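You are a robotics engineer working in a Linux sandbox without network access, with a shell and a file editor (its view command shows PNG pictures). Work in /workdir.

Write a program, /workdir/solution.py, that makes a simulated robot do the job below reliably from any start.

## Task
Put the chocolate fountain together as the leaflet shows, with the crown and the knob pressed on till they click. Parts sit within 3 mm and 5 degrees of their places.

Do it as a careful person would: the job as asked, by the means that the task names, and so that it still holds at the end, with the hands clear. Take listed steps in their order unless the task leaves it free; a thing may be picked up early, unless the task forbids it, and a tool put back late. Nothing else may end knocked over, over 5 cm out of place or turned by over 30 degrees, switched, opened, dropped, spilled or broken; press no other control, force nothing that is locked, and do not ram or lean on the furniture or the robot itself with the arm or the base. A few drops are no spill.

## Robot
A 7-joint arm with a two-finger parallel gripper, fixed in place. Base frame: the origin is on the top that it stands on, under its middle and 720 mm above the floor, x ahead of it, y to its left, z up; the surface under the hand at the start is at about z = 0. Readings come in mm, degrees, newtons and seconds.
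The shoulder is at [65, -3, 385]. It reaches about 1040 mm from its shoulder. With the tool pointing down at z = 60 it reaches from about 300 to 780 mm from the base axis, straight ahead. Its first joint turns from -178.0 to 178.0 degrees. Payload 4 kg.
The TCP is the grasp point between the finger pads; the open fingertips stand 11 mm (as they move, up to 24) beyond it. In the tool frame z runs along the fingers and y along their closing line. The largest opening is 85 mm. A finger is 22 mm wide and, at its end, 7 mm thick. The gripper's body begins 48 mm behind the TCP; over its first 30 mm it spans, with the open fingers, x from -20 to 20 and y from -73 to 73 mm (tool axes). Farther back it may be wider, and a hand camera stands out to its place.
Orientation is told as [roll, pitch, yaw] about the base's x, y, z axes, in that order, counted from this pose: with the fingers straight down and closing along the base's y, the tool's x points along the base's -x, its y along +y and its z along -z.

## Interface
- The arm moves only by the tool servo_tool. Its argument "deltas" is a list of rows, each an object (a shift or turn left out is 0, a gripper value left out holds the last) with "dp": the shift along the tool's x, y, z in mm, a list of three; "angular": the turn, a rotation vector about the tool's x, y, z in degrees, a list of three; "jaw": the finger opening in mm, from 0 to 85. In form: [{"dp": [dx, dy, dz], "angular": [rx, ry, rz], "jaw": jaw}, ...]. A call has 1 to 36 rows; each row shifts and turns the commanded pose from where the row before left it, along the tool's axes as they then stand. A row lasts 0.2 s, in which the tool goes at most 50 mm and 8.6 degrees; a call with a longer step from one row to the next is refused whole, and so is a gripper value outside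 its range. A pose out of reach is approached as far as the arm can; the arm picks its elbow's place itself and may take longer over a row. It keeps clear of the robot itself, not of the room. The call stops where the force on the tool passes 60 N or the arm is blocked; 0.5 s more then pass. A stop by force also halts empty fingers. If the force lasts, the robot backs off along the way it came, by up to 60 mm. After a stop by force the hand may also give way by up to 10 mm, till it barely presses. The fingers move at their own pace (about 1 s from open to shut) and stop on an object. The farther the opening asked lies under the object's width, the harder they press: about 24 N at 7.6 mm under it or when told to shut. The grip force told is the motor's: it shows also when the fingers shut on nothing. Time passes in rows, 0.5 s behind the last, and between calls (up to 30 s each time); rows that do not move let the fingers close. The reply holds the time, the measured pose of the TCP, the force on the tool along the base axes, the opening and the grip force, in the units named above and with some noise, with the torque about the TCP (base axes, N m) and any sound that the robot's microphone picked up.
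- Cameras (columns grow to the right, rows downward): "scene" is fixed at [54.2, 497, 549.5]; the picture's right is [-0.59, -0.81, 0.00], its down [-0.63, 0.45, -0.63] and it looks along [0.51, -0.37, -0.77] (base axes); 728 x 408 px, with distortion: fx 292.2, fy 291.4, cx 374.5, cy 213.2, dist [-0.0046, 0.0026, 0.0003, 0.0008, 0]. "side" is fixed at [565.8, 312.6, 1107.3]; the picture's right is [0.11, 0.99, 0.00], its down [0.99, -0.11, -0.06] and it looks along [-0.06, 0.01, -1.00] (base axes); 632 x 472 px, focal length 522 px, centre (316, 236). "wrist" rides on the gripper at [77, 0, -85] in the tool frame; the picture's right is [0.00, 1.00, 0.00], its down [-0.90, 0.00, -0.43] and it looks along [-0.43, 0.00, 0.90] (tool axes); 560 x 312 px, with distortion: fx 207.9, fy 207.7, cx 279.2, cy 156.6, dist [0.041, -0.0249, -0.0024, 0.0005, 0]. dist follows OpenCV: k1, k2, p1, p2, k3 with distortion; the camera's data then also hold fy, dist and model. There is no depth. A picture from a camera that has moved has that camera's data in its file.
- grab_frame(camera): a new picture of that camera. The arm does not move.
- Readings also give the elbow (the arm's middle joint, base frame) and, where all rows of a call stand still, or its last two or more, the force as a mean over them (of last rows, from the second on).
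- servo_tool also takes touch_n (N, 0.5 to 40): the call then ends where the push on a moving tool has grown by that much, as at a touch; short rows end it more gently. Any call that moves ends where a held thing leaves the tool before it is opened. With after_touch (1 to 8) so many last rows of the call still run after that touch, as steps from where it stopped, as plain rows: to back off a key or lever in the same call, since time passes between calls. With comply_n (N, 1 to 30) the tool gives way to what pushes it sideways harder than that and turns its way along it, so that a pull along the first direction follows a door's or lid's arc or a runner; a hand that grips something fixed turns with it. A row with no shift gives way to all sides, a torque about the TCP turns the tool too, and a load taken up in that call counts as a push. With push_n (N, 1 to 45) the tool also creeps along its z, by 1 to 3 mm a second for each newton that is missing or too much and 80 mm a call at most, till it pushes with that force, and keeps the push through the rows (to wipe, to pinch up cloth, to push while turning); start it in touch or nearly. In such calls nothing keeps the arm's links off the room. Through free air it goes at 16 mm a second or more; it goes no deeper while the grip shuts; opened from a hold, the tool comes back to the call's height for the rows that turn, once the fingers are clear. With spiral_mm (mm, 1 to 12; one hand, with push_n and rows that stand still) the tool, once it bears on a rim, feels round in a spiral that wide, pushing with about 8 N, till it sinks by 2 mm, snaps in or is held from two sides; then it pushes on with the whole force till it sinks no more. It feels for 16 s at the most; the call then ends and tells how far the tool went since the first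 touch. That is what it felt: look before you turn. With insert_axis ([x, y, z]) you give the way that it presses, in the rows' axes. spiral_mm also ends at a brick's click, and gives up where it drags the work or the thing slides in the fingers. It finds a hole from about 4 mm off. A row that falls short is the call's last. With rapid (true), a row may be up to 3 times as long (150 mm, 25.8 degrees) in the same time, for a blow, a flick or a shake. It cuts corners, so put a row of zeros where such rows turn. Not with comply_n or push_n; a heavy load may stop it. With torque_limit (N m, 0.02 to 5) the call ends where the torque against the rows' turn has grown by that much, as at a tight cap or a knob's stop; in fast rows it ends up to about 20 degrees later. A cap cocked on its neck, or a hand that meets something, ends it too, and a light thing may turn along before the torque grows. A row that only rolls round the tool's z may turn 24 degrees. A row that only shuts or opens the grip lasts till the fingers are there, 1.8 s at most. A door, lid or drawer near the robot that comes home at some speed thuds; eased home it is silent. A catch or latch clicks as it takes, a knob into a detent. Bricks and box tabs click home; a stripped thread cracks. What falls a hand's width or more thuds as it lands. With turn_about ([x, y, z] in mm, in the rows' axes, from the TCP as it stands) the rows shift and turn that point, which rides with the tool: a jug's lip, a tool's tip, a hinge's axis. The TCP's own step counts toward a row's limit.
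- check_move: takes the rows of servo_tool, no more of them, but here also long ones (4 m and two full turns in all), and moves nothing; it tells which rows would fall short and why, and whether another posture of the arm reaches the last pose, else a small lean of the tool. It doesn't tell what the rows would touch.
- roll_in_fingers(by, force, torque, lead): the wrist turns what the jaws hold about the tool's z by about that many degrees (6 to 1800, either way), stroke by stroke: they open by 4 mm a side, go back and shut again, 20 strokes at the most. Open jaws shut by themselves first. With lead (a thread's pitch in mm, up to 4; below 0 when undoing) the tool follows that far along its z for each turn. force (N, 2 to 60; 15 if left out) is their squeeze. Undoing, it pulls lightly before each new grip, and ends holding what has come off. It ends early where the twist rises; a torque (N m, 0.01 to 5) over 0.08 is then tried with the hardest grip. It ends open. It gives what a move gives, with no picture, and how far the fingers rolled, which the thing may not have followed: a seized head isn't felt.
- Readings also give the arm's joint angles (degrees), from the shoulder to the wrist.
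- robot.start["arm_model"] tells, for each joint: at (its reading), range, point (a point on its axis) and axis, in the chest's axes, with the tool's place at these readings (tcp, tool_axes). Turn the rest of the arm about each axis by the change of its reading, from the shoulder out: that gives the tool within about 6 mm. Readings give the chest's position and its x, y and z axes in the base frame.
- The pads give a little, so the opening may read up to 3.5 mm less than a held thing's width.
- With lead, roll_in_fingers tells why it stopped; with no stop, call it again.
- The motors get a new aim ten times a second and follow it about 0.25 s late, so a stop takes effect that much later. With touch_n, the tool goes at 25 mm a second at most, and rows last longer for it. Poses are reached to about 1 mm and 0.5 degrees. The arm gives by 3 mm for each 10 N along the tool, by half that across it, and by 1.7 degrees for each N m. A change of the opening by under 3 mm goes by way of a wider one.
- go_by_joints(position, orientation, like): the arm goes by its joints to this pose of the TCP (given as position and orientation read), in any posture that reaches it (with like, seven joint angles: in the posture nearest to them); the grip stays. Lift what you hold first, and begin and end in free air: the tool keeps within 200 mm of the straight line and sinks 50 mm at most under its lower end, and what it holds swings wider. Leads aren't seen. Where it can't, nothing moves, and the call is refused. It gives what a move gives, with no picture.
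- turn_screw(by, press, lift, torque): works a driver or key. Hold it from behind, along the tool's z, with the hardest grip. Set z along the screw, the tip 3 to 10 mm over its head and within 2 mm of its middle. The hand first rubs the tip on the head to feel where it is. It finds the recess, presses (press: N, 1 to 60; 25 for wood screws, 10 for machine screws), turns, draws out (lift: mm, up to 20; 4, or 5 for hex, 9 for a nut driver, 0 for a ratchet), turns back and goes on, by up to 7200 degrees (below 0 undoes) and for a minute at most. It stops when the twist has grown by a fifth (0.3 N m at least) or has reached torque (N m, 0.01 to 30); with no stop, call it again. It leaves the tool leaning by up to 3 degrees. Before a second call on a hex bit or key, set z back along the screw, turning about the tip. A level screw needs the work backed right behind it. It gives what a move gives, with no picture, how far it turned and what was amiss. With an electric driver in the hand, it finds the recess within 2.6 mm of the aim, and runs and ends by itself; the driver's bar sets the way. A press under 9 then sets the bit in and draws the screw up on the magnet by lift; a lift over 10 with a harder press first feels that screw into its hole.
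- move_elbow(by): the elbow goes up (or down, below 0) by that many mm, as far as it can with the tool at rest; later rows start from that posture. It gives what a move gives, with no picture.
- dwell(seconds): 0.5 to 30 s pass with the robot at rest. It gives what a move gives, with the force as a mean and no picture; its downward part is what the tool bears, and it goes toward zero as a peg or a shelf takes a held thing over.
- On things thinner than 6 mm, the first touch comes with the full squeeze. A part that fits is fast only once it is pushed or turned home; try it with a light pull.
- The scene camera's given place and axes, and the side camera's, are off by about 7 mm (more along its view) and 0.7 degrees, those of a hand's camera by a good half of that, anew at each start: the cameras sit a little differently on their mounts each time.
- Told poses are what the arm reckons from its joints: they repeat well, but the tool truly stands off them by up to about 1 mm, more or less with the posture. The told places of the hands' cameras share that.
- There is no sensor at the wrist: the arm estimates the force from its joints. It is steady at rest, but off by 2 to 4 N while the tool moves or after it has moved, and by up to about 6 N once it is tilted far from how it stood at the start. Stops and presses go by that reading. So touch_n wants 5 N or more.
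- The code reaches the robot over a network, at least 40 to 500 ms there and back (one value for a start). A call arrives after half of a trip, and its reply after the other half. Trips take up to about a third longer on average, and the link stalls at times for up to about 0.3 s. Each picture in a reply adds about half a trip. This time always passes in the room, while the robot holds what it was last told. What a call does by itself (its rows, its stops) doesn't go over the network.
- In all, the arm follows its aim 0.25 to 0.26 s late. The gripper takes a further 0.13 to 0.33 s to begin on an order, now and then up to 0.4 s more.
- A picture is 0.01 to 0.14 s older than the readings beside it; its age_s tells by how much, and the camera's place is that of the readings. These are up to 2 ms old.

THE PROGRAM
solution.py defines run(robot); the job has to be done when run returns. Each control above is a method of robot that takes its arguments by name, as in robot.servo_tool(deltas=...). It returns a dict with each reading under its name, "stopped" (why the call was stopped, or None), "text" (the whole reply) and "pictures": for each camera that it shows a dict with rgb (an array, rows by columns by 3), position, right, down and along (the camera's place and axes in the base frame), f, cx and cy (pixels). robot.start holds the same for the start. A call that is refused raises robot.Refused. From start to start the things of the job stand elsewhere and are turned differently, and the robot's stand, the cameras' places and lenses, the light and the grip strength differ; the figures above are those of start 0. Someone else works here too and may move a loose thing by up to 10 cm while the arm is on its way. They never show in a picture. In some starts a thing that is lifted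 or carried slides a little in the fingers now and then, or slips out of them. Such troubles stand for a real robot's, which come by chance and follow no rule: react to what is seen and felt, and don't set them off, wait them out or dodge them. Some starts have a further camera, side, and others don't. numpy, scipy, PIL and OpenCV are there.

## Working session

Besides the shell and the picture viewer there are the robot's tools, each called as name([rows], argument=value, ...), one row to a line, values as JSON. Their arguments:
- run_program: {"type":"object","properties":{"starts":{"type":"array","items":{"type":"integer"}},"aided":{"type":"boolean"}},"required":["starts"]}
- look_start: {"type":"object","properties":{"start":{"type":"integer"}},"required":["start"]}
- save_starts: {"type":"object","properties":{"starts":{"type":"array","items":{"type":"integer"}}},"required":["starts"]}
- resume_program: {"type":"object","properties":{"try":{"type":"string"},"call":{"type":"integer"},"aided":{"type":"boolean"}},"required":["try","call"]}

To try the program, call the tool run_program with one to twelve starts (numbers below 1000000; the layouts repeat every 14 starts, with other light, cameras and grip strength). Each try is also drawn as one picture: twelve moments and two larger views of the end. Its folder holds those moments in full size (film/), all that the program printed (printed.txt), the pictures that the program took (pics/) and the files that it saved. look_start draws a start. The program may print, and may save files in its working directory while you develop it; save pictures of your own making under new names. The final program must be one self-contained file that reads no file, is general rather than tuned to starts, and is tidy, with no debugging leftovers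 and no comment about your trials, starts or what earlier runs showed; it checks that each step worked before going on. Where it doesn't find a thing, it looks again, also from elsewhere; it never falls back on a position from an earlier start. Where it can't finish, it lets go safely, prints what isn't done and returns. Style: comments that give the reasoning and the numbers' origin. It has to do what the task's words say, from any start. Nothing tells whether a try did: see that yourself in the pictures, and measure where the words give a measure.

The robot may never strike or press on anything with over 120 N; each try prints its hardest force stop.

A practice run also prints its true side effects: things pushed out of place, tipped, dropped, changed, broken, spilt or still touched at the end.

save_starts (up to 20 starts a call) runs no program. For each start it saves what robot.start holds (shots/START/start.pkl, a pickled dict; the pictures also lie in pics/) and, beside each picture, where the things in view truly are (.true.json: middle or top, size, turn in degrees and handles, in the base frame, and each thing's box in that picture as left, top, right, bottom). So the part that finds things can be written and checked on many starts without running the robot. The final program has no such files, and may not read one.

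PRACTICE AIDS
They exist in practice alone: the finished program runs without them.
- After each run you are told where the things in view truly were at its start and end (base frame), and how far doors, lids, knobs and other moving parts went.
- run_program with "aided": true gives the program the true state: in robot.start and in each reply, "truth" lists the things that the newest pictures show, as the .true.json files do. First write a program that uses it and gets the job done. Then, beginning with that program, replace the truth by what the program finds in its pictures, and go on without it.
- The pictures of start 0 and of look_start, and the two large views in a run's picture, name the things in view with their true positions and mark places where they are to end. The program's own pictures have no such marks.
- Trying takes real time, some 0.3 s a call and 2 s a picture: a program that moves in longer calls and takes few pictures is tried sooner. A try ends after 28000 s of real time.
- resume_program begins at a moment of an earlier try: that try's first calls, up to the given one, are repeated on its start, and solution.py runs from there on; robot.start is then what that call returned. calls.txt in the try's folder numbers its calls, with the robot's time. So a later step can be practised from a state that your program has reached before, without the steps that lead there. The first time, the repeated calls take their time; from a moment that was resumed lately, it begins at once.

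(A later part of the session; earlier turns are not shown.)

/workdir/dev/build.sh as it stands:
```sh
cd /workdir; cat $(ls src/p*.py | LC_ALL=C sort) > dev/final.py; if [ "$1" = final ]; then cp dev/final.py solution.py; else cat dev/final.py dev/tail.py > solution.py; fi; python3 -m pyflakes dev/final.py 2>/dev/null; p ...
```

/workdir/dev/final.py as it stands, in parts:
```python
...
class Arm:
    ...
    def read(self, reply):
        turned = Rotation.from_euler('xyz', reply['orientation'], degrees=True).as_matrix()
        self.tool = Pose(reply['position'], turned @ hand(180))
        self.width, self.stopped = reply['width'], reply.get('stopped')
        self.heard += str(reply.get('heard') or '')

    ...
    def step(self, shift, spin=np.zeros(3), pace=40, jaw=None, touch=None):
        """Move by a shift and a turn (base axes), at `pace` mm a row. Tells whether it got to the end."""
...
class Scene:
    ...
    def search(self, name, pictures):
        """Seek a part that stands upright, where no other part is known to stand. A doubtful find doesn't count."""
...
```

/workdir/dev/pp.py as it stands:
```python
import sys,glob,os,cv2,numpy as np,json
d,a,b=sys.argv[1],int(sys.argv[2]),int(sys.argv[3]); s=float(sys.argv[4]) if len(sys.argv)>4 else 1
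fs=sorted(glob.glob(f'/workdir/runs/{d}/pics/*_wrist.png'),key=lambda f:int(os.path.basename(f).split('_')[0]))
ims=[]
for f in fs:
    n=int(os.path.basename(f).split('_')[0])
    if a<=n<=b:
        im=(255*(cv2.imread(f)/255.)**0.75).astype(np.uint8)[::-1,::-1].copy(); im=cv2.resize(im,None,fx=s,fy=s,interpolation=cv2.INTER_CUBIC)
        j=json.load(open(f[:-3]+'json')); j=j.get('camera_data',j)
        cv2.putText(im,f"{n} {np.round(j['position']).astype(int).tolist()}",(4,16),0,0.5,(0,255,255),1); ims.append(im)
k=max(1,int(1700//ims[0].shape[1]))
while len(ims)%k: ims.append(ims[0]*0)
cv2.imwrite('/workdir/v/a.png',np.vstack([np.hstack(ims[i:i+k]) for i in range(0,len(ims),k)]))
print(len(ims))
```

View /workdir/v/a.png

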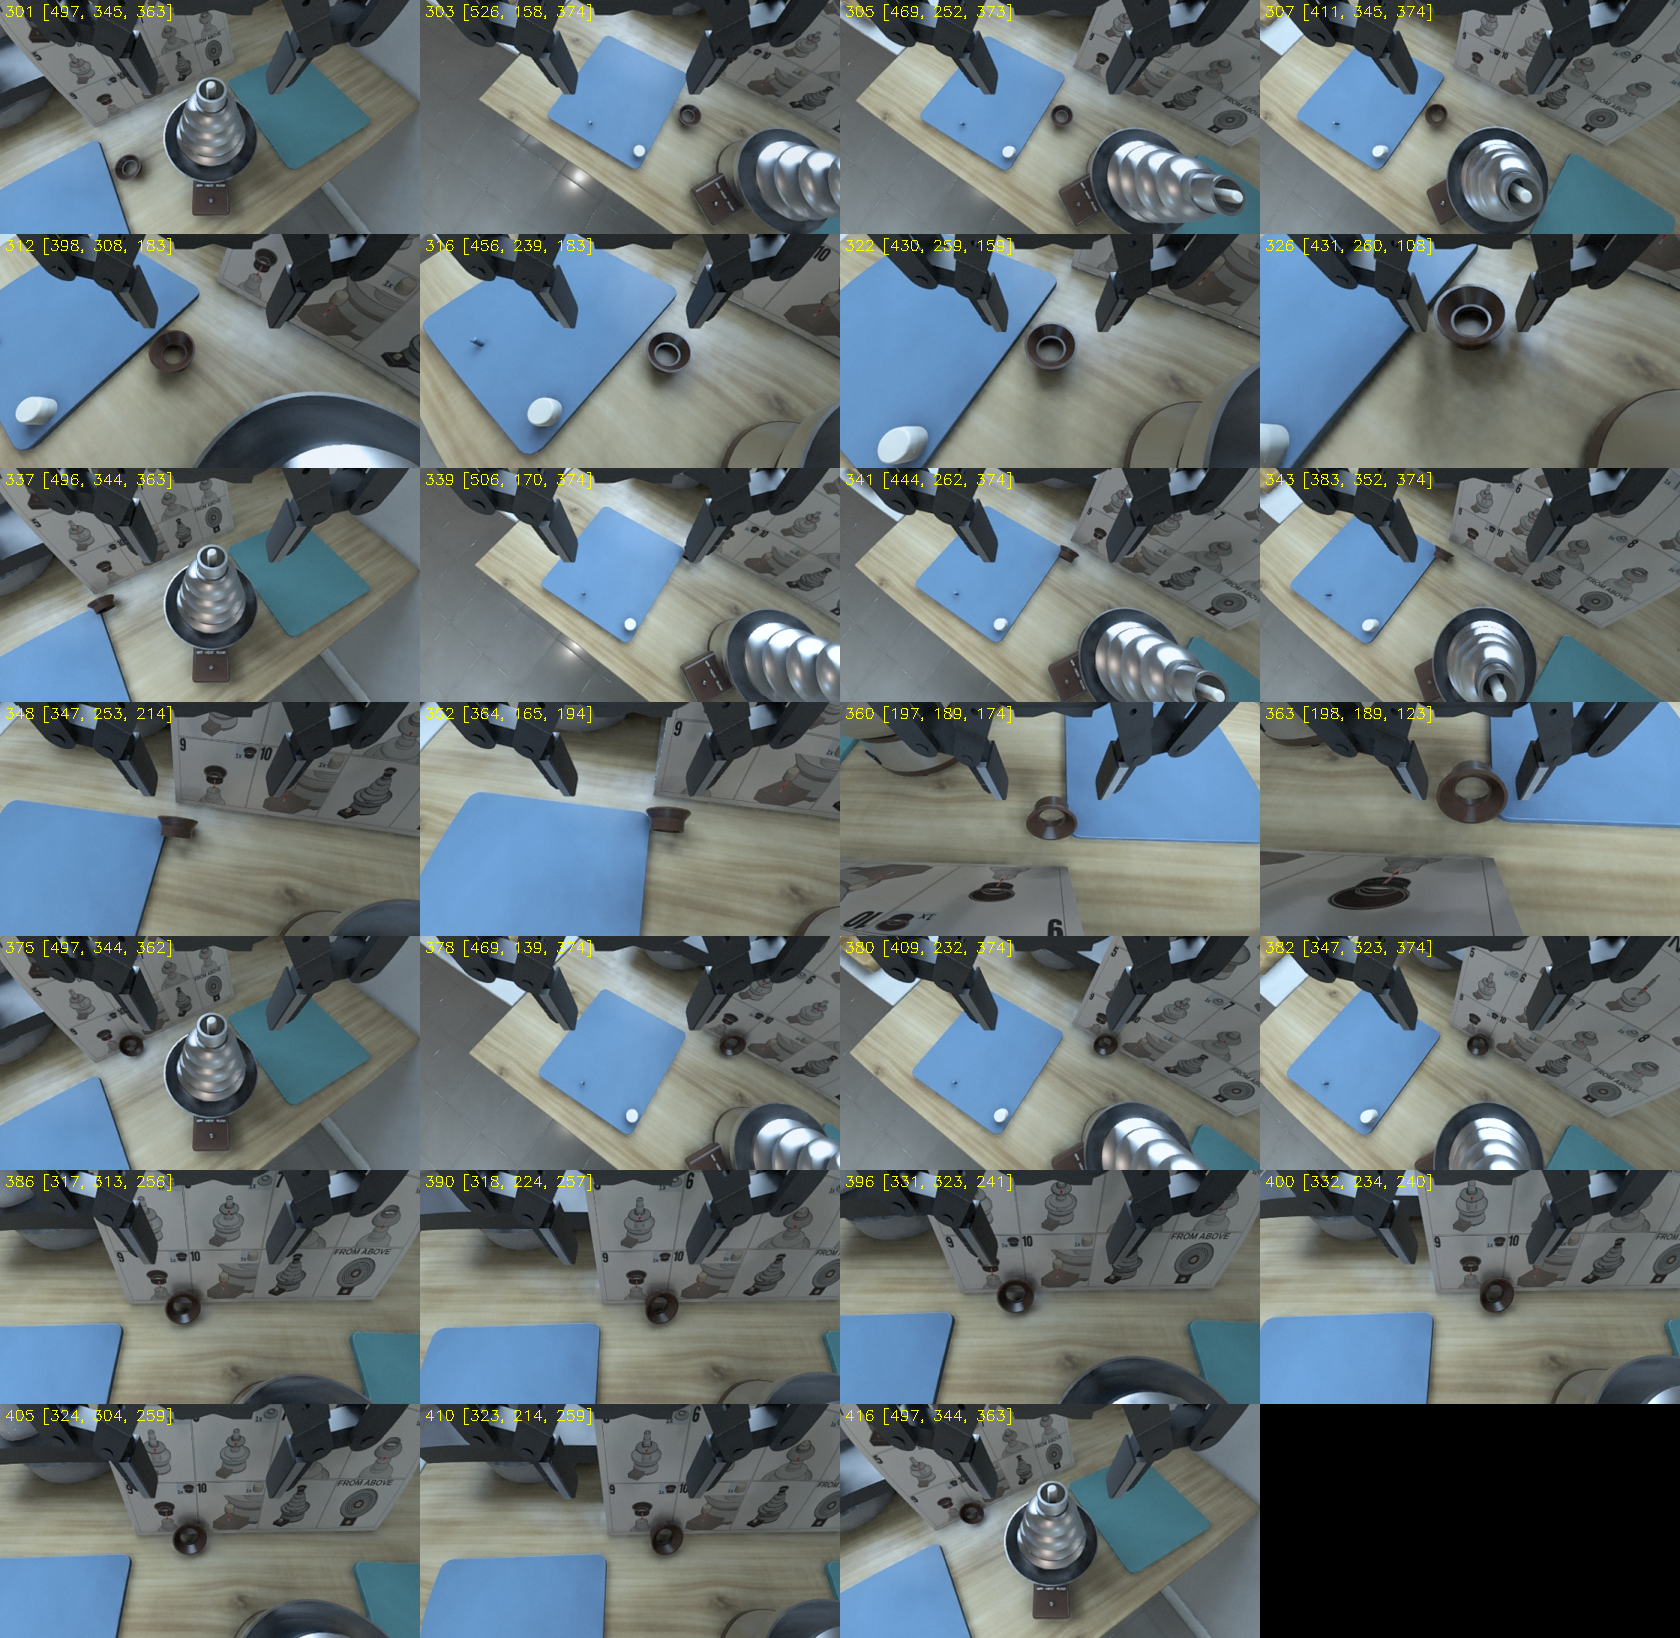

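```bash
cd /workdir && cat dev/tail.py dev/slip.py dev/drop.py dev/mix.sh dev/slides.py; grep -n -B8 -A2 'slipped' runs/020_start93/log.txt | cut -c1-220 | head -50
```

```text
# ---- development logging
import pickle as _pk, time as _tm, traceback as _tb
_LOG = open('log.txt', 'w'); _S = {'truth': {}, 'n': 0, 'pics': 0, 't': 0, 'meta': [], 'last': {}}
_TN = {'base':'chocolate fountain base','basin':'fountain basin','auger':'fountain auger','tower':'fountain tower','largest tier':'largest fountain tier','large tier':'large fountain tier','small tier':'small fountain tier','smallest tier':'smallest fountain tier','crown':'fountain crown','knob':'control knob'}
def _log(*a): print(*a, file=_LOG, flush=True)
def _v(x, k=1): return '[' + ' '.join(f'{a:.{k}f}' for a in np.ravel(x)) + ']'
def _ps(p): return 'None' if not p else _v(p.p) + ' tilt' + _v(np.degrees(p.axis[:2]))
def _tr(n):
    t = _S['truth'].get(_TN[n])
    if not t: return ''
    c = np.array(t['centre'], float)
    if n == 'base': c -= 32 * heading(t['yaw'] - 90)
    return f" TRUE{_v(c[:2])} z{t['foot_top_z']} yaw{t['yaw'] - 90} tilt{t['tilt']}"
class _Rob:
    def __init__(s, r): s._r = r; s.start = r.start; s.Refused = r.Refused
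    def __getattr__(s, k):
        f = getattr(s._r, k)
        def g(**kw):
            _S['n'] += 1; r = f(**kw)
            if 'time_s' in r: _S['t'] = r['time_s']
            if 'position' in r: _S['last'] = r
            if k == 'grab_frame': _S['truth'] = {t['name']: t for t in r.get('truth') or []}
            if r.get('heard'): _log('      HEARD', r['heard'])
            if r.get('stopped') and 'changed by as much' not in r['stopped']: _log('      STOPPED', r['stopped'])
            return r
        return g
def _wrap(cls, name, after=None, before=None):
    f = getattr(cls, name)
    def g(self, *a, **k):
        b = before(self, *a, **k) if before else None
        r = f(self, *a, **k)
        if after: after(self, r, b, *a, **k)
        return r
    setattr(cls, name, g)
def _step(s, r, b, shift, spin=np.zeros(3), **k):
    l = _S['last']
    _log(f"  #{_S['n']} t{_S['t']:.0f} step{_v(shift)} {k} p{_v(s.tool.p)} err{_v(s.tool.p - b.p - shift)} {_v(turn_from(turn(spin) @ b.R, s.tool.R))} F{_v(l['contact_force'], 0)} w{s.width}", (s.stopped or '')[:60], _v(l['joint angles'], 0) if np.linalg.norm(shift) > 100 else '')
_wrap(Arm, 'step', _step, lambda s, *a, **k: s.tool)
_wrap(Arm, 'grip', lambda s, r, b, o: _log(f"  #{_S['n']} grip {o} w{s.width} g{_S['last']['gripper_force']} moved{_v(s.tool.p - b.p)} F{_v(_S['last']['contact_force'], 0)}"), lambda s, o: s.tool)
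def _look(s, r, b):
    r.n = _S['n']; _log(f"  #{_S['n']} LOOK")
    j = _S['job'].scene
    _S['meta'].append(dict(n=_S['n'], tool=(s.tool.p, s.tool.R), w=s.width, mount=s.mount, truth=list(_S['truth'].values()), held=j.held, in_hand=j.in_hand and (j.in_hand.p, j.in_hand.R), built=list(j.built), base=j.base and (j.base.p, j.base.R), loose={n: (p.p, p.R) for n, p in j.loose.items()}))
    _pk.dump(_S['meta'], open('meta.pkl', 'wb'))
_wrap(Arm, 'look', _look)
_wrap(Arm, 'reaches', lambda s, r, b, p: r or _log('  NOT IN REACH'))
def _fit(s, r, b, shape, guess, pictures, ways, *a, **k):
    if _S.get('quiet'): return
    n = [n for n, x in SHAPES.items() if x is shape][0]
    _log(f"      fit {n} {[getattr(p, 'n', 0) for p in pictures]} q{s.quality:.2f} n{s.count} sh{max([t.share for t in s.traces] + [0]):.2f} {_ps(s.pose)} d{_v(s.pose.p - guess.p)}" + (f" yaw{azimuth_of(s.pose.R[:, 0]):.1f}" if n == 'base' else '') + _tr(n))
_wrap(Fit, '__init__', _fit)
def _q(v):
    _S['quiet'] = v
_wrap(Job, 'learn_mount', lambda s, r, b, *a: (_q(False), _log('MOUNT', _v(s.arm.mount, 2))), lambda *a: _q(True))
_wrap(Scene, 'candidates', lambda s, r, b, n, *a: (_q(False), _log('CANDIDATES', n, [f'{m:.2f} ' + _ps(p) for m, p in r], _tr(n))), lambda *a: _q(True))
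_wrap(Job, 'pick_out', lambda s, r, b, n, *a: _log('PICKED', n, r, _ps(s.scene.loose.get(n)), _tr(n)))
_wrap(Job, 'press', lambda s, r, b, n, f: (_log('PRESSED', n, round(r, 1)), _S.setdefault('gaps', []).append(f'<{r:.1f}>')))
_wrap(Job, 'fetch', lambda s, r, b, n: _log('TAKEN', n, s.way, _ps(s.scene.in_hand)), lambda s, n: _log('FETCH', n))
_wrap(Job, 'look_for', None, lambda s, n, *a: (_log('LOOK_FOR', n), print('look_for', n, _S['n'])))
_wrap(Job, 'inspect_fountain', None, lambda s, *a: _log('INSPECT'))
_wrap(Job, 'put_back', None, lambda s: _log('PUT_BACK'))
_wrap(Trouble, '__init__', lambda s, r, b, m: _log('TROUBLE', m))
def _held(s, r, b, p):
    _log('   HELD', _v(s.in_hand.p), 'change', _v(s.in_hand.p - b.p), _v(turn_between(b.axis, s.in_hand.axis)))
    if np.linalg.norm(s.in_hand.p - b.p) > 2.5: _S.setdefault('gaps', []).append(f'(slid {np.linalg.norm(s.in_hand.p - b.p):.0f})')
_wrap(Scene, 'sight_held', _held, lambda s, p: s.in_hand)
def _lower(s, r, b, *a):
    c = s.scene
    _log('   GAP', round(r, 1), 'az', a[0], 'off', _v(a[1]), 'lateral', _v((s.arm.tool * c.in_hand).p[:2] - c.home(c.held).p[:2])); _S.setdefault('gaps', []).append(f'{c.held[0]}{r:.0f}')
_wrap(Job, 'lower', _lower)
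_wrap(Job, '__init__', lambda s, r, b, *a: _S.update(job=s))
_run = run
def run(robot):
    t = _tm.time()
    try: _run(_Rob(robot))
    except Exception: _log(_tb.format_exc()); print(_tb.format_exc()[-600:])
    print(' '.join(_S.get('gaps', [])), f"| calls {_S['n']} sim {_S['t']:.0f}")


# ---- practice: open the fingers over the seat, as if the part had slipped there
_rng = None; _todo = {}; _held0 = Scene.sight_held
def _sh(c, picture):
    _held0(c, picture)
    name = c.held; s = _S['job']
    if name in _todo:
        _todo[name] -= 1
        if _todo[name] < 0:
            del _todo[name]
            c.loose[name], c.held = Pose([*(s.arm.tool * c.in_hand).p[:2], BOARD]), None
            s.arm.grip(s.gripped + PLAY); s.arm.robot.dwell(seconds=1)
            raise Trouble('let go at %.0f' % ((s.arm.tool * c.in_hand).p[2] - c.home(name).p[2]))
_run0 = Job.run
def _practice(s):
    global _rng
    _rng = np.random.default_rng(int(abs(s.arm.robot.start['pictures']['scene']['position'][0]) * 1000))
    for n in STEPS:
        if _rng.random() < (0.55 if n in ('auger', 'basin', 'tower') else 0.15): _todo[n] = _rng.integers(len(STEPS[n].stations))
    print(_todo)
    _run0(s)
Scene.sight_held = _sh; Job.run = _practice


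# ---- practice: lay parts on their sides on purpose, and leave the click parts unpressed
_rng = None; _todo = set(); _install = Job.install; _lower0 = Job.lower
def _inst(s):
    arm, scene, name = s.arm, s.scene, s.scene.held
    if name not in _todo: return _install(s)
    _todo.discard(name)
    tall = name in ('auger', 'tower')
    for k in range(3000):
        lean = _rng.choice([-1, 1]) * (22 if name == 'auger' else 35) if tall else 78
        R = hand(_rng.uniform(-150, 210), lean); pts = s.load() @ R.T
        spot = np.array([_rng.uniform(340, 500), _rng.uniform(60, 200), 12 if tall else 34])
        pose = Pose(spot - [*pts.mean(0)[:2], pts[:, 2].min()], R)
        if scene.crowding(pose, 85) + scene.crowding(pose.shifted(UP * 30), 85, load=s.load()) + strain(pose) + strain(s.raised(pose)) < 15 + k / 50 and arm.reaches(s.route(pose) + [pose]): break
    s.follow(s.route(pose), 30); arm.go(pose, pace=20)
    scene.loose[name], scene.held = Pose([*spot[:2], BOARD]), None
    arm.grip(85); arm.robot.dwell(seconds=2); s.move(arm.tool.shifted(UP * 60), pace=15)
    raise Trouble('laid down')
def _low(s, azimuth, offset):
    if _S.get('nopress') and STEPS[s.scene.held].clicks:
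        for h in (14, 12, 3.5): s.feel(s.over_seat(azimuth, h), pace=3, touch=7)
        return 3
    return _lower0(s, azimuth, offset)
def _practice(s):
    global _rng
    _rng = np.random.default_rng(int(abs(s.arm.robot.start['pictures']['scene']['position'][0]) * 1000))
    s.survey(); s.inspect_fountain()
    _todo.update([['auger', 'knob'], ['auger', 'knob'], ['auger', 'crown']][_rng.integers(3)]); _S['nopress'] = _rng.random() < 0.6
    print(sorted(_todo), _S['nopress'])
    for name in ('basin', 'auger', 'tower', 'crown', 'knob'):
        try: s.fit_part(name)
        except Trouble as e:
            print('FAILED', e)
            if name in ('auger', 'tower'): break
Job.install = _inst; Job.lower = _low; Job.run = _practice
cd /workdir; bash dev/build.sh
python3 - <<'P'
a=open('dev/drop.py').read(); b=open('dev/slip.py').read()
s=open('solution.py').read()
s+="\n_run1 = run\ndef run(robot):\n    k = int(int(abs(robot.start['pictures']['scene']['position'][1]) * 10 + 0.5) % 3 > 0)\n    print('practice', ['drop', 'slip'][k])\n    exec(["+repr(a)+", "+repr(b)+"][k], globals())\n    _run1(robot)\n"
open('solution.py','w').write(s)
P
exec(open('/workdir/dev/dv.py').read())
H={'basin':36,'auger':166,'tower':165,'crown':24,'knob':19}
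for d in sys.argv[1:]:
    meta=pickle.load(open(d+'/meta.pkl','rb')); out=[]; ref={}
    for m in meta:
        T={t['name']:t for t in m['truth']}; tool=Pose(*m['tool'])
        for n in TN:
            t=T.get(TN[n])
            if not t or n=='base' or n in m['built']: continue
            c=tool.inverse()(t['centre']); yaw=t['yaw']-azimuth_of(-tool.R[:,1])
            if m['held']!=n:
                if np.linalg.norm(c)<110: ref[n]=(c,yaw,m['w'])
            elif n in ref:
                dc=(c-ref[n][0])@tool.R.T; dy=wrap(yaw-ref[n][1])
                if abs(dc[2])>1.6 or np.hypot(*dc[:2])>2.8 or abs(dy)>4 or t['tilt']>2:
                    out.append(f"{n}#{m['n']} d{np.round(dc,1)} yaw{dy:.0f} tilt{t['tilt']} w{m['w']}")
    print(d, *out, sep='\n    ')
101-      fit basin [55, 58] q0.48 n280 sh0.82 [362.9 24.4 7.9] tilt[0.1 0.1] d[-0.0 0.1 0.0] TRUE[364.0 24.0] z[9.0, 45.0] yaw3.0 tilt0
102-      fit basin [55, 58] q0.48 n280 sh0.82 [362.9 24.4 7.9] tilt[0.0 0.0] d[-0.0 0.0 -0.1] TRUE[364.0 24.0] z[9.0, 45.0] yaw3.0 tilt0
103-      fit basin [55, 58] q0.18 n285 sh0.82 [361.9 23.6 -0.6] tilt[0.0 0.0] d[-1.1 -0.7 0.1] TRUE[364.0 24.0] z[9.0, 45.0] yaw3.0 tilt0
104-  #59 grip 0 w26.3 g34.0 moved[0.0 -0.2 0.5] F[-1 -3 2]
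105-  #60 t134 step[0.0 0.0 25.0] {'pace': 8} p[362.8 24.1 61.0] err[-0.1 0.1 -0.7] [0.0 -0.1 0.0] F[2 -1 -2] w26.3  
106-TAKEN basin Way(azimuth=0, lean=0, hold=4.5, width=25.9, cost=0) [-0.0 0.0 28.8] tilt[0.1 -0.0]
107-  #62 t138 step[-3.7 105.6 2.8] {'pace': 18, 'jaw': None} p[359.0 129.8 64.0] err[-0.1 0.1 0.2] [0.1 0.3 -0.2] F[-1 -2 -0] w0.0  [22 44 -1 130 3 6 34]
108-  #63 grip 44.3 w44.5 g0.0 moved[0.1 -0.4 -0.1] F[-0 -2 -0]
109:TROUBLE the basin slipped out of the fingers
110-  #64 t142 step[0.0 0.0 336.1] {} p[359.1 128.5 399.7] err[0.0 -0.9 -0.3] [0.0 -0.1 -0.0] F[1 -2 -0] w44.5  [20 4 -3 104 -0 72 37]
111-INSPECT
--
494-      fit tower [317, 320] q0.46 n432 sh1.00 [505.7 -31.6 0.5] tilt[0.0 0.0] d[-1.9 0.0 1.2] TRUE[508.0 -32.0] z[9.0, 174.0] yaw3.0 tilt0
495-  #321 grip 0 w33.9 g33.9 moved[-0.1 0.0 -0.7] F[-1 -1 0]
496-  #322 t624 step[0.0 0.0 25.0] {'pace': 8} p[507.3 -30.9 192.9] err[-0.1 0.4 -0.5] [0.0 0.0 0.0] F[-0 -1 -3] w33.9  
497-TAKEN tower Way(azimuth=0, lean=0, hold=138, width=33.9, cost=0) [0.2 0.0 160.8] tilt[0.0 0.0]
498-  #324 t629 step[-158.8 208.9 2.9] {'pace': 18, 'jaw': None} p[349.0 178.0 196.0] err[0.5 -0.0 0.2] [0.1 -0.1 0.1] F[0 -2 -2] w33.9  [33 24 2 124 -2 33 20]
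499-      STOPPED stopped in row 11: the held thing left the tool; the commanded pose is now the measured one
500-  #325 t632 step[-0.5 0.0 218.1] {'pace': 18, 'jaw': None} p[348.4 178.0 346.5] err[-0.1 -0.0 -67.6] [0.2 -0.3 -0.0] F[-0 -1 -1] w0.0 stopped in row 11: the held thing left the tool; the command [33 8 2 110 -0 62 19]
501-  #326 grip 51.9 w52.1 g0.3 moved[-0.2 -0.1 -0.5] F[-0 -1 -0]
502:TROUBLE the tower slipped out of the fingers
503-  #327 t635 step[0.0 0.0 54.0] {} p[348.1 178.0 400.2] err[-0.1 0.1 0.2] [0.1 -0.1 0.0] F[1 1 -0] w52.1  
504-INSPECT
```

```bash
cd /workdir && cat dev/fake.py dev/dv.py dev/sub.py; python3 dev/pp.py 023_start211 111 200 0.75
```

```text
exec(open('/workdir/dev/final.py').read())
import json,glob,time
TN = {'base':'chocolate fountain base','basin':'fountain basin','auger':'fountain auger','tower':'fountain tower','largest tier':'largest fountain tier','large tier':'large fountain tier','small tier':'small fountain tier','smallest tier':'smallest fountain tier','crown':'fountain crown','knob':'control knob'}
class R:
    start={'position':[400,300,330],'orientation':[0,0,0],'width':85}; Refused=KeyError
    def check_move(s,deltas): return {}
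def job(s):
    T={}
    for f in glob.glob(f'/workdir/shots/{s}/pics/*.true.json'):
        for t in json.load(open(f))['things']: T[t['name']]=t
    if any(v not in T for v in TN.values()): return None
    j=Job(R()); c_=j.scene
    for n,v in TN.items():
        c=np.array(T[v]['centre'],float); c[2]=BOARD
        if n=='base': y=T[v]['yaw']-90; c_.base=Pose((c-32*heading(y))*[1,1,0],turn(UP*y))
        else: c_.loose[n]=Pose(c)
    j.board=T[TN['auger']]['yaw']-90; j.rack={**c_.loose,'auger':c_.loose['basin']}
    return j
if __name__=='__main__':
  for s in range(14):
    j=job(s); t0=time.time(); out=[]
    if not j: continue
    c_=j.scene
    for n in STEPS:
        w=j.choose_way(n); p=w.grip(c_.loose[n]); c=c_.crowding(p,STEPS[n].width+18,n); st=strain(p); ih=p.inverse()*c_.loose.pop(n)
        b=min(j.placing_azimuths(n,w),key=lambda x:j.placing_cost(n,ih,x))
        c_.held,c_.in_hand=n,ih; j.arm.tool=p.shifted(UP*25); j.arm.width=STEPS[n].width; g=j.over_seat(b,STEPS[n].stations[0])
        j.gripped=STEPS[n].width; r=j.carrying_route(g); er=min(map(elbow_room,poses_along(r))); low=(r[0]*ih).p[2]; c_.held=None
        if STEPS[n].lean<30: out.append(f"{n[:2]} {w.azimuth}({c:.0f},{st:.0f})>{b:.0f}({j.placing_cost(n,ih,b):.0f})h{low:.0f},{flat_distance(r[-2].p,g.p):.0f}")
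        c_.built.append(n)
    print(s,' '.join(out),round(time.time()-t0,1))
import pickle, glob, sys, os
for _f in sorted(glob.glob('/workdir/src/p[1-6]*.py')): exec(compile(open(_f).read(), _f, 'exec'))
E0 = np.array([0.84,-2.34,1.59,-0.16,0.38,0.08])
def load(f, mount=np.zeros(6), w=None):
    d = pickle.load(open(f, 'rb'))
    pic = d['pic']
    if 'p' in d and 'R' in d: tool = Pose(d['p'], d['R'])
    else:
        M = np.array([pic['right'], pic['down'], pic['along']]).T
        Mt = np.array([[0,1,0],[-0.9,0,-0.43],[-0.43,0,0.9]]).T; Mt/=np.linalg.norm(Mt,axis=0)
        R = M@Mt.T; tool = Pose(pic['position']-R@[76.7,-0.2,-83.7], R)
    P = Picture(pic, tool, w or d.get('w') or 85, mount); P.raw = pic['rgb']; P.truth = {t['name']: t for t in d.get('truth') or []}; P.name = f.split('/')[-1][:-4]
    return P
def show(P, traces=(), s=3, crop=None, mask=True, g=0.7, poses=None):
    im = cv2.resize((255*(P.raw[:,:,::-1]/255.)**g).astype(np.uint8), None, fx=s, fy=s, interpolation=cv2.INTER_CUBIC)
    if mask:
        m = cv2.resize(P.free, None, fx=s, fy=s, interpolation=cv2.INTER_NEAREST)
        cs,_ = cv2.findContours(m, cv2.RETR_LIST, cv2.CHAIN_APPROX_SIMPLE); cv2.drawContours(im, cs, -1, (0,200,255), 1)
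    for t in traces:
        if not len(t.uv): continue
        off, m = t.match(np.zeros(len(t.uv)), 1.0)
        for (u,v),o,mm in zip(t.uv,off,m):
            cv2.circle(im, (int(((u+.5)*s-.5)*16), int(((v+.5)*s-.5)*16)), 20, (0,255,0) if mm>0.3 and abs(o)<0.8 else (0,0,255), -1, cv2.LINE_AA, 4)
    if crop == 'auto' and any(len(t.uv) for t in traces):
        uv = np.concatenate([t.uv for t in traces]); a = np.maximum(uv.min(0)-10,0).astype(int); b = (uv.max(0)+10).astype(int)
        im = im[a[1]*s:b[1]*s, a[0]*s:b[0]*s]
    im = im[::-1, ::-1].copy(); cv2.putText(im, P.name, (4,14), 0, 0.5, (0,255,255), 1)
    return im
def hcat(ims):
    h = max(i.shape[0] for i in ims); return np.hstack([np.pad(i, ((0, h - i.shape[0]), (0, 4), (0, 0))) for i in ims])
def vcat(ims):
    w = max(i.shape[1] for i in ims); return np.vstack([np.pad(i, ((0, 4), (0, w - i.shape[1]), (0, 0))) for i in ims])
def sheet(ims, out, W=1900):
    rows=[]; cur=[]
    for i in ims:
        if cur and sum(c.shape[1]+4 for c in cur)+i.shape[1] > W: rows.append(hcat(cur)); cur=[]
        cur.append(i)
    rows.append(hcat(cur)); cv2.imwrite(out, vcat(rows))
TN = {'base':'chocolate fountain base','basin':'fountain basin','auger':'fountain auger','tower':'fountain tower','largest tier':'largest fountain tier','large tier':'large fountain tier','small tier':'small fountain tier','smallest tier':'smallest fountain tier','crown':'fountain crown','knob':'control knob'}
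def truth_pose(P, n):
    t = P.truth.get(TN[n])
    if not t: return None
    c = np.array(t['centre'], float); c[2] = t['foot_top_z'][0]-1.0
    if n == 'base': c -= 32*heading(t['yaw']-90); c[2]=0; return Pose(c,turn(UP*(t['yaw']-90)))
    return Pose(c)
import json
class Run:
    """Pictures of a logged run, by call number."""
    def __init__(s, d):
        s.d = d if d.startswith('/') else '/workdir/runs/' + d
        s.meta = pickle.load(open(s.d + '/meta.pkl', 'rb'))
        files = sorted(f for f in glob.glob(s.d + '/pics/*_wrist.png') if not f.endswith('000_wrist.png'))
        files.sort(key=lambda f: int(os.path.basename(f).split('_')[0]))
        assert len(files) >= len(s.meta), (len(files), len(s.meta))
        s.files = {m['n']: f for m, f in zip(s.meta, files)}; s.by = {m['n']: m for m in s.meta}
        s.mount = s.meta[-1]['mount']
    def __getitem__(s, n):
        m = s.by[n]; f = s.files[n]; pic = json.load(open(f[:-3] + 'json'))
        pic = pic.get('camera_data', pic); pic['rgb'] = cv2.imread(f)[:, :, ::-1].copy()
        P = Picture(pic, Pose(*m['tool']), m['w'], s.mount); P.raw = pic['rgb']; P.truth = {t['name']: t for t in m['truth']}; P.name = f'{os.path.basename(s.d)} {n}'; P.m = m
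        return P
def sub(p, *pairs):
    s=open(p).read()
    for a,b in pairs:
        assert a in s, a
        s=s.replace(a,b)
    open(p,'w').write(s)
def between(p, a, b, new):
    s=open(p).read(); i=s.index(a); j=s.index(b,i); open(p,'w').write(s[:i]+new+s[j:])
32
```

```bash
cd /workdir && python3 - <<'E'
import glob,re
for d in sorted(glob.glob('runs/01[3-9]_*')+glob.glob('runs/02[0-2]_*')):
    try: L=open(d+'/log.txt').read().split('\n')
    except: continue
    g=None
    for i,l in enumerate(L):
        if re.search(r'grip 0 w',l): g=i
        if 'TROUBLE' in l and 'slipped' in l:
            steps=[x for x in L[g:i] if ' step[' in x]
            ps=[(re.search(r't(\d+) ',x).group(1),re.search(r' p\[(.*?)\]',x).group(1)) for x in steps]
            nxt=[x for x in L[i:i+400] if x.startswith('PICKED') and 'True' in x][:1]
            print(d[5:],l[12:-26].strip(),'n',len(steps),'dt',int(ps[-1][0])-int(ps[0][0]) if ps else None,ps[0][1] if ps else '', '->',ps[-1][1] if ps else '', '|', re.sub(r'^PICKED [a-z ]*True','',nxt[0])[:42] if nxt else '')
E
```

```text
014_start14 large tier n 1 dt 0 469.9 708.4 71.1 -> 469.9 708.4 71.1 | 
014_start14 small tier n 1 dt 0 482.5 573.2 71.8 -> 482.5 573.2 71.8 | 
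015_start35 basin n 3 dt 4 360.6 55.6 61.6 -> 369.5 266.3 138.9 | 
015_start38 large tier n 2 dt 2 485.0 730.2 72.1 -> 486.1 730.8 270.8 | 
015_start38 crown n 2 dt 3 506.8 94.0 59.6 -> 506.1 93.6 236.3 | 
015_start38 crown n 11 dt 17 508.0 128.0 60.4 -> 478.1 163.6 295.3 | 
016_start35 basin n 2 dt 1 359.7 56.8 61.6 -> 358.8 56.8 139.4 |  [360.5 57.0 8.2] tilt[0.0 0.0]  TRUE[361.
016_start35 smallest tier n 2 dt 3 337.8 703.7 71.1 -> 338.8 704.6 288.6 |  [341.9 715.9 7.6] tilt[0.0 0.0]  TRUE[343
016_start38 smallest tier n 2 dt 2 340.2 741.4 72.3 -> 341.9 742.9 223.8 |  [328.9 742.4 8.0] tilt[0.0 0.0]  TRUE[329
016_start38 smallest tier n 3 dt 5 332.3 733.1 72.1 -> 368.7 525.5 293.6 |  [353.3 629.1 8.8] tilt[0.0 0.0]  TRUE[354
016_start40 crown n 3 dt 4 494.9 89.3 59.8 -> 452.3 228.4 261.6 |  [579.8 137.3 19.7] tilt[-53.4 -1.7]  TRUE
016_start41 large tier n 2 dt 3 461.4 727.0 69.5 -> 461.1 726.3 288.4 |  [467.2 734.3 7.9] tilt[0.0 0.0]  TRUE[468
016_start42 largest tier n 1 dt 0 349.8 564.7 70.4 -> 349.8 564.7 70.4 |  [345.1 573.5 8.6] tilt[0.0 0.0]  TRUE[345
016_start42 largest tier n 3 dt 5 349.5 564.8 71.6 -> 348.6 405.4 292.5 |  [348.9 539.7 8.5] tilt[0.0 0.0]  TRUE[348
016_start43 largest tier n 2 dt 3 353.4 595.2 71.7 -> 354.6 594.2 282.8 |  [347.1 601.3 8.7] tilt[0.0 0.0]  TRUE[345
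016_start44 smallest tier n 2 dt 4 338.2 731.4 72.5 -> 337.1 731.2 293.1 |  [334.2 741.4 7.8] tilt[0.0 0.0]  TRUE[334
016_start47 auger n 3 dt 4 514.3 33.1 197.7 -> 394.7 304.9 295.2 |  [443.7 196.6 -0.6] tilt[0.0 0.0]  TRUE[44
016_start47 largest tier n 2 dt 2 325.3 597.4 71.9 -> 326.0 599.5 216.0 |  [319.3 604.2 8.6] tilt[0.0 0.0]  TRUE[320
017_start42 smallest tier n 2 dt 5 388.8 704.1 71.6 -> 389.7 704.2 293.8 |  [393.5 715.5 8.0] tilt[0.0 0.0]  TRUE[393
017_start42 smallest tier n 1 dt 0 389.2 705.9 71.8 -> 389.2 705.9 71.8 |  [394.6 715.5 8.4] tilt[0.0 0.0]  TRUE[394
017_start44 auger n 2 dt 5 515.4 39.4 197.3 -> 326.7 161.6 199.1 | 
017_start58 large tier n 1 dt 0 479.7 705.3 71.3 -> 479.7 705.3 71.3 |  [483.8 713.7 8.3] tilt[0.0 0.0]  TRUE[483
017_start58 small tier n 1 dt 0 461.5 571.6 72.1 -> 461.5 571.6 72.1 |  [469.7 578.1 8.0] tilt[0.0 0.0]  TRUE[469
018_start62 basin n 1 dt 0 366.0 53.2 61.2 -> 366.0 53.2 61.2 |  [366.1 53.4 8.1] tilt[0.0 0.0]  TRUE[366.
019_start72 auger n 5 dt 18 345.5 224.4 66.4 -> 357.1 -14.7 255.6 |  [366.7 66.9 19.5] tilt[-12.5 -55.9]  TRUE
019_start72 knob n 6 dt 30 521.0 171.3 60.0 -> 443.2 172.0 85.5 | 
019_start73 auger n 3 dt 18 331.1 244.9 52.2 -> 336.6 250.8 153.8 |  [466.0 289.8 6.4] tilt[-57.1 -4.2]  TRUE[
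019_start76 auger n 3 dt 16 353.3 -26.5 65.4 -> 373.3 241.9 211.9 |  [371.9 253.1 -0.7] tilt[0.0 0.0]  TRUE[37
019_start78 auger n 1 dt 0 385.8 216.2 63.7 -> 385.8 216.2 63.7 |  [394.8 227.8 19.4] tilt[-29.1 -49.3]  TRU
020_start89 crown n 3 dt 7 515.7 98.8 58.9 -> 360.9 210.5 211.2 |  [296.9 291.7 27.1] tilt[-5.0 -2.3]  TRUE[
020_start90 basin n 2 dt 4 365.4 53.3 61.7 -> 370.7 209.8 64.0 |  [369.1 158.8 8.1] tilt[0.0 0.0]  TRUE[370
020_start90 basin n 2 dt 3 369.6 158.1 61.0 -> 371.0 210.9 63.2 |  [368.5 166.3 8.3] tilt[0.0 0.0]  TRUE[369
020_start90 basin n 4 dt 6 368.4 166.5 61.0 -> 370.5 210.1 134.5 |  [370.5 211.2 5.6] tilt[-0.3 5.5]  TRUE[37
020_start91 basin n 1 dt 0 359.5 54.3 60.4 -> 359.5 54.3 60.4 |  [360.0 54.2 7.7] tilt[0.0 0.0]  TRUE[360.
020_start91 smallest tier n 2 dt 3 339.9 704.3 71.6 -> 340.8 705.9 183.0 |  [337.7 716.4 7.5] tilt[0.0 0.0]  TRUE[337
020_start92 crown n 1 dt 0 510.3 96.9 58.6 -> 510.3 96.9 58.6 |  [510.8 96.2 8.0] tilt[0.0 0.0]  TRUE[511.
020_start93 basin n 2 dt 4 362.8 24.1 61.0 -> 359.0 129.8 64.0 |  [361.9 106.1 8.7] tilt[0.0 0.0]  TRUE[361
020_start93 tower n 3 dt 8 507.3 -30.9 192.9 -> 348.4 178.0 346.5 |  [348.8 178.5 7.9] tilt[0.0 0.0]  TRUE[349
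021_start102 large tier n 2 dt 5 479.8 695.9 70.1 -> 480.5 695.8 291.0 |  [482.7 707.3 7.8] tilt[0.0 0.0]  TRUE[483
021_start102 small tier n 2 dt 4 471.0 564.6 71.5 -> 472.5 565.4 272.8 |  [481.3 566.2 7.7] tilt[0.0 0.0]  TRUE[481
021_start105 small tier n 2 dt 3 481.8 561.0 70.9 -> 482.1 561.7 178.4 |  [489.0 568.2 7.9] tilt[0.0 0.0]  TRUE[489
021_start94 tower n 2 dt 6 517.8 -34.8 194.4 -> 326.0 218.6 194.6 |  [334.5 218.8 -1.0] tilt[0.0 0.0]  TRUE[33
021_start94 smallest tier n 2 dt 4 340.0 740.9 72.5 -> 338.8 741.0 294.4 |  [345.2 749.8 7.9] tilt[0.0 0.0]  TRUE[346
```

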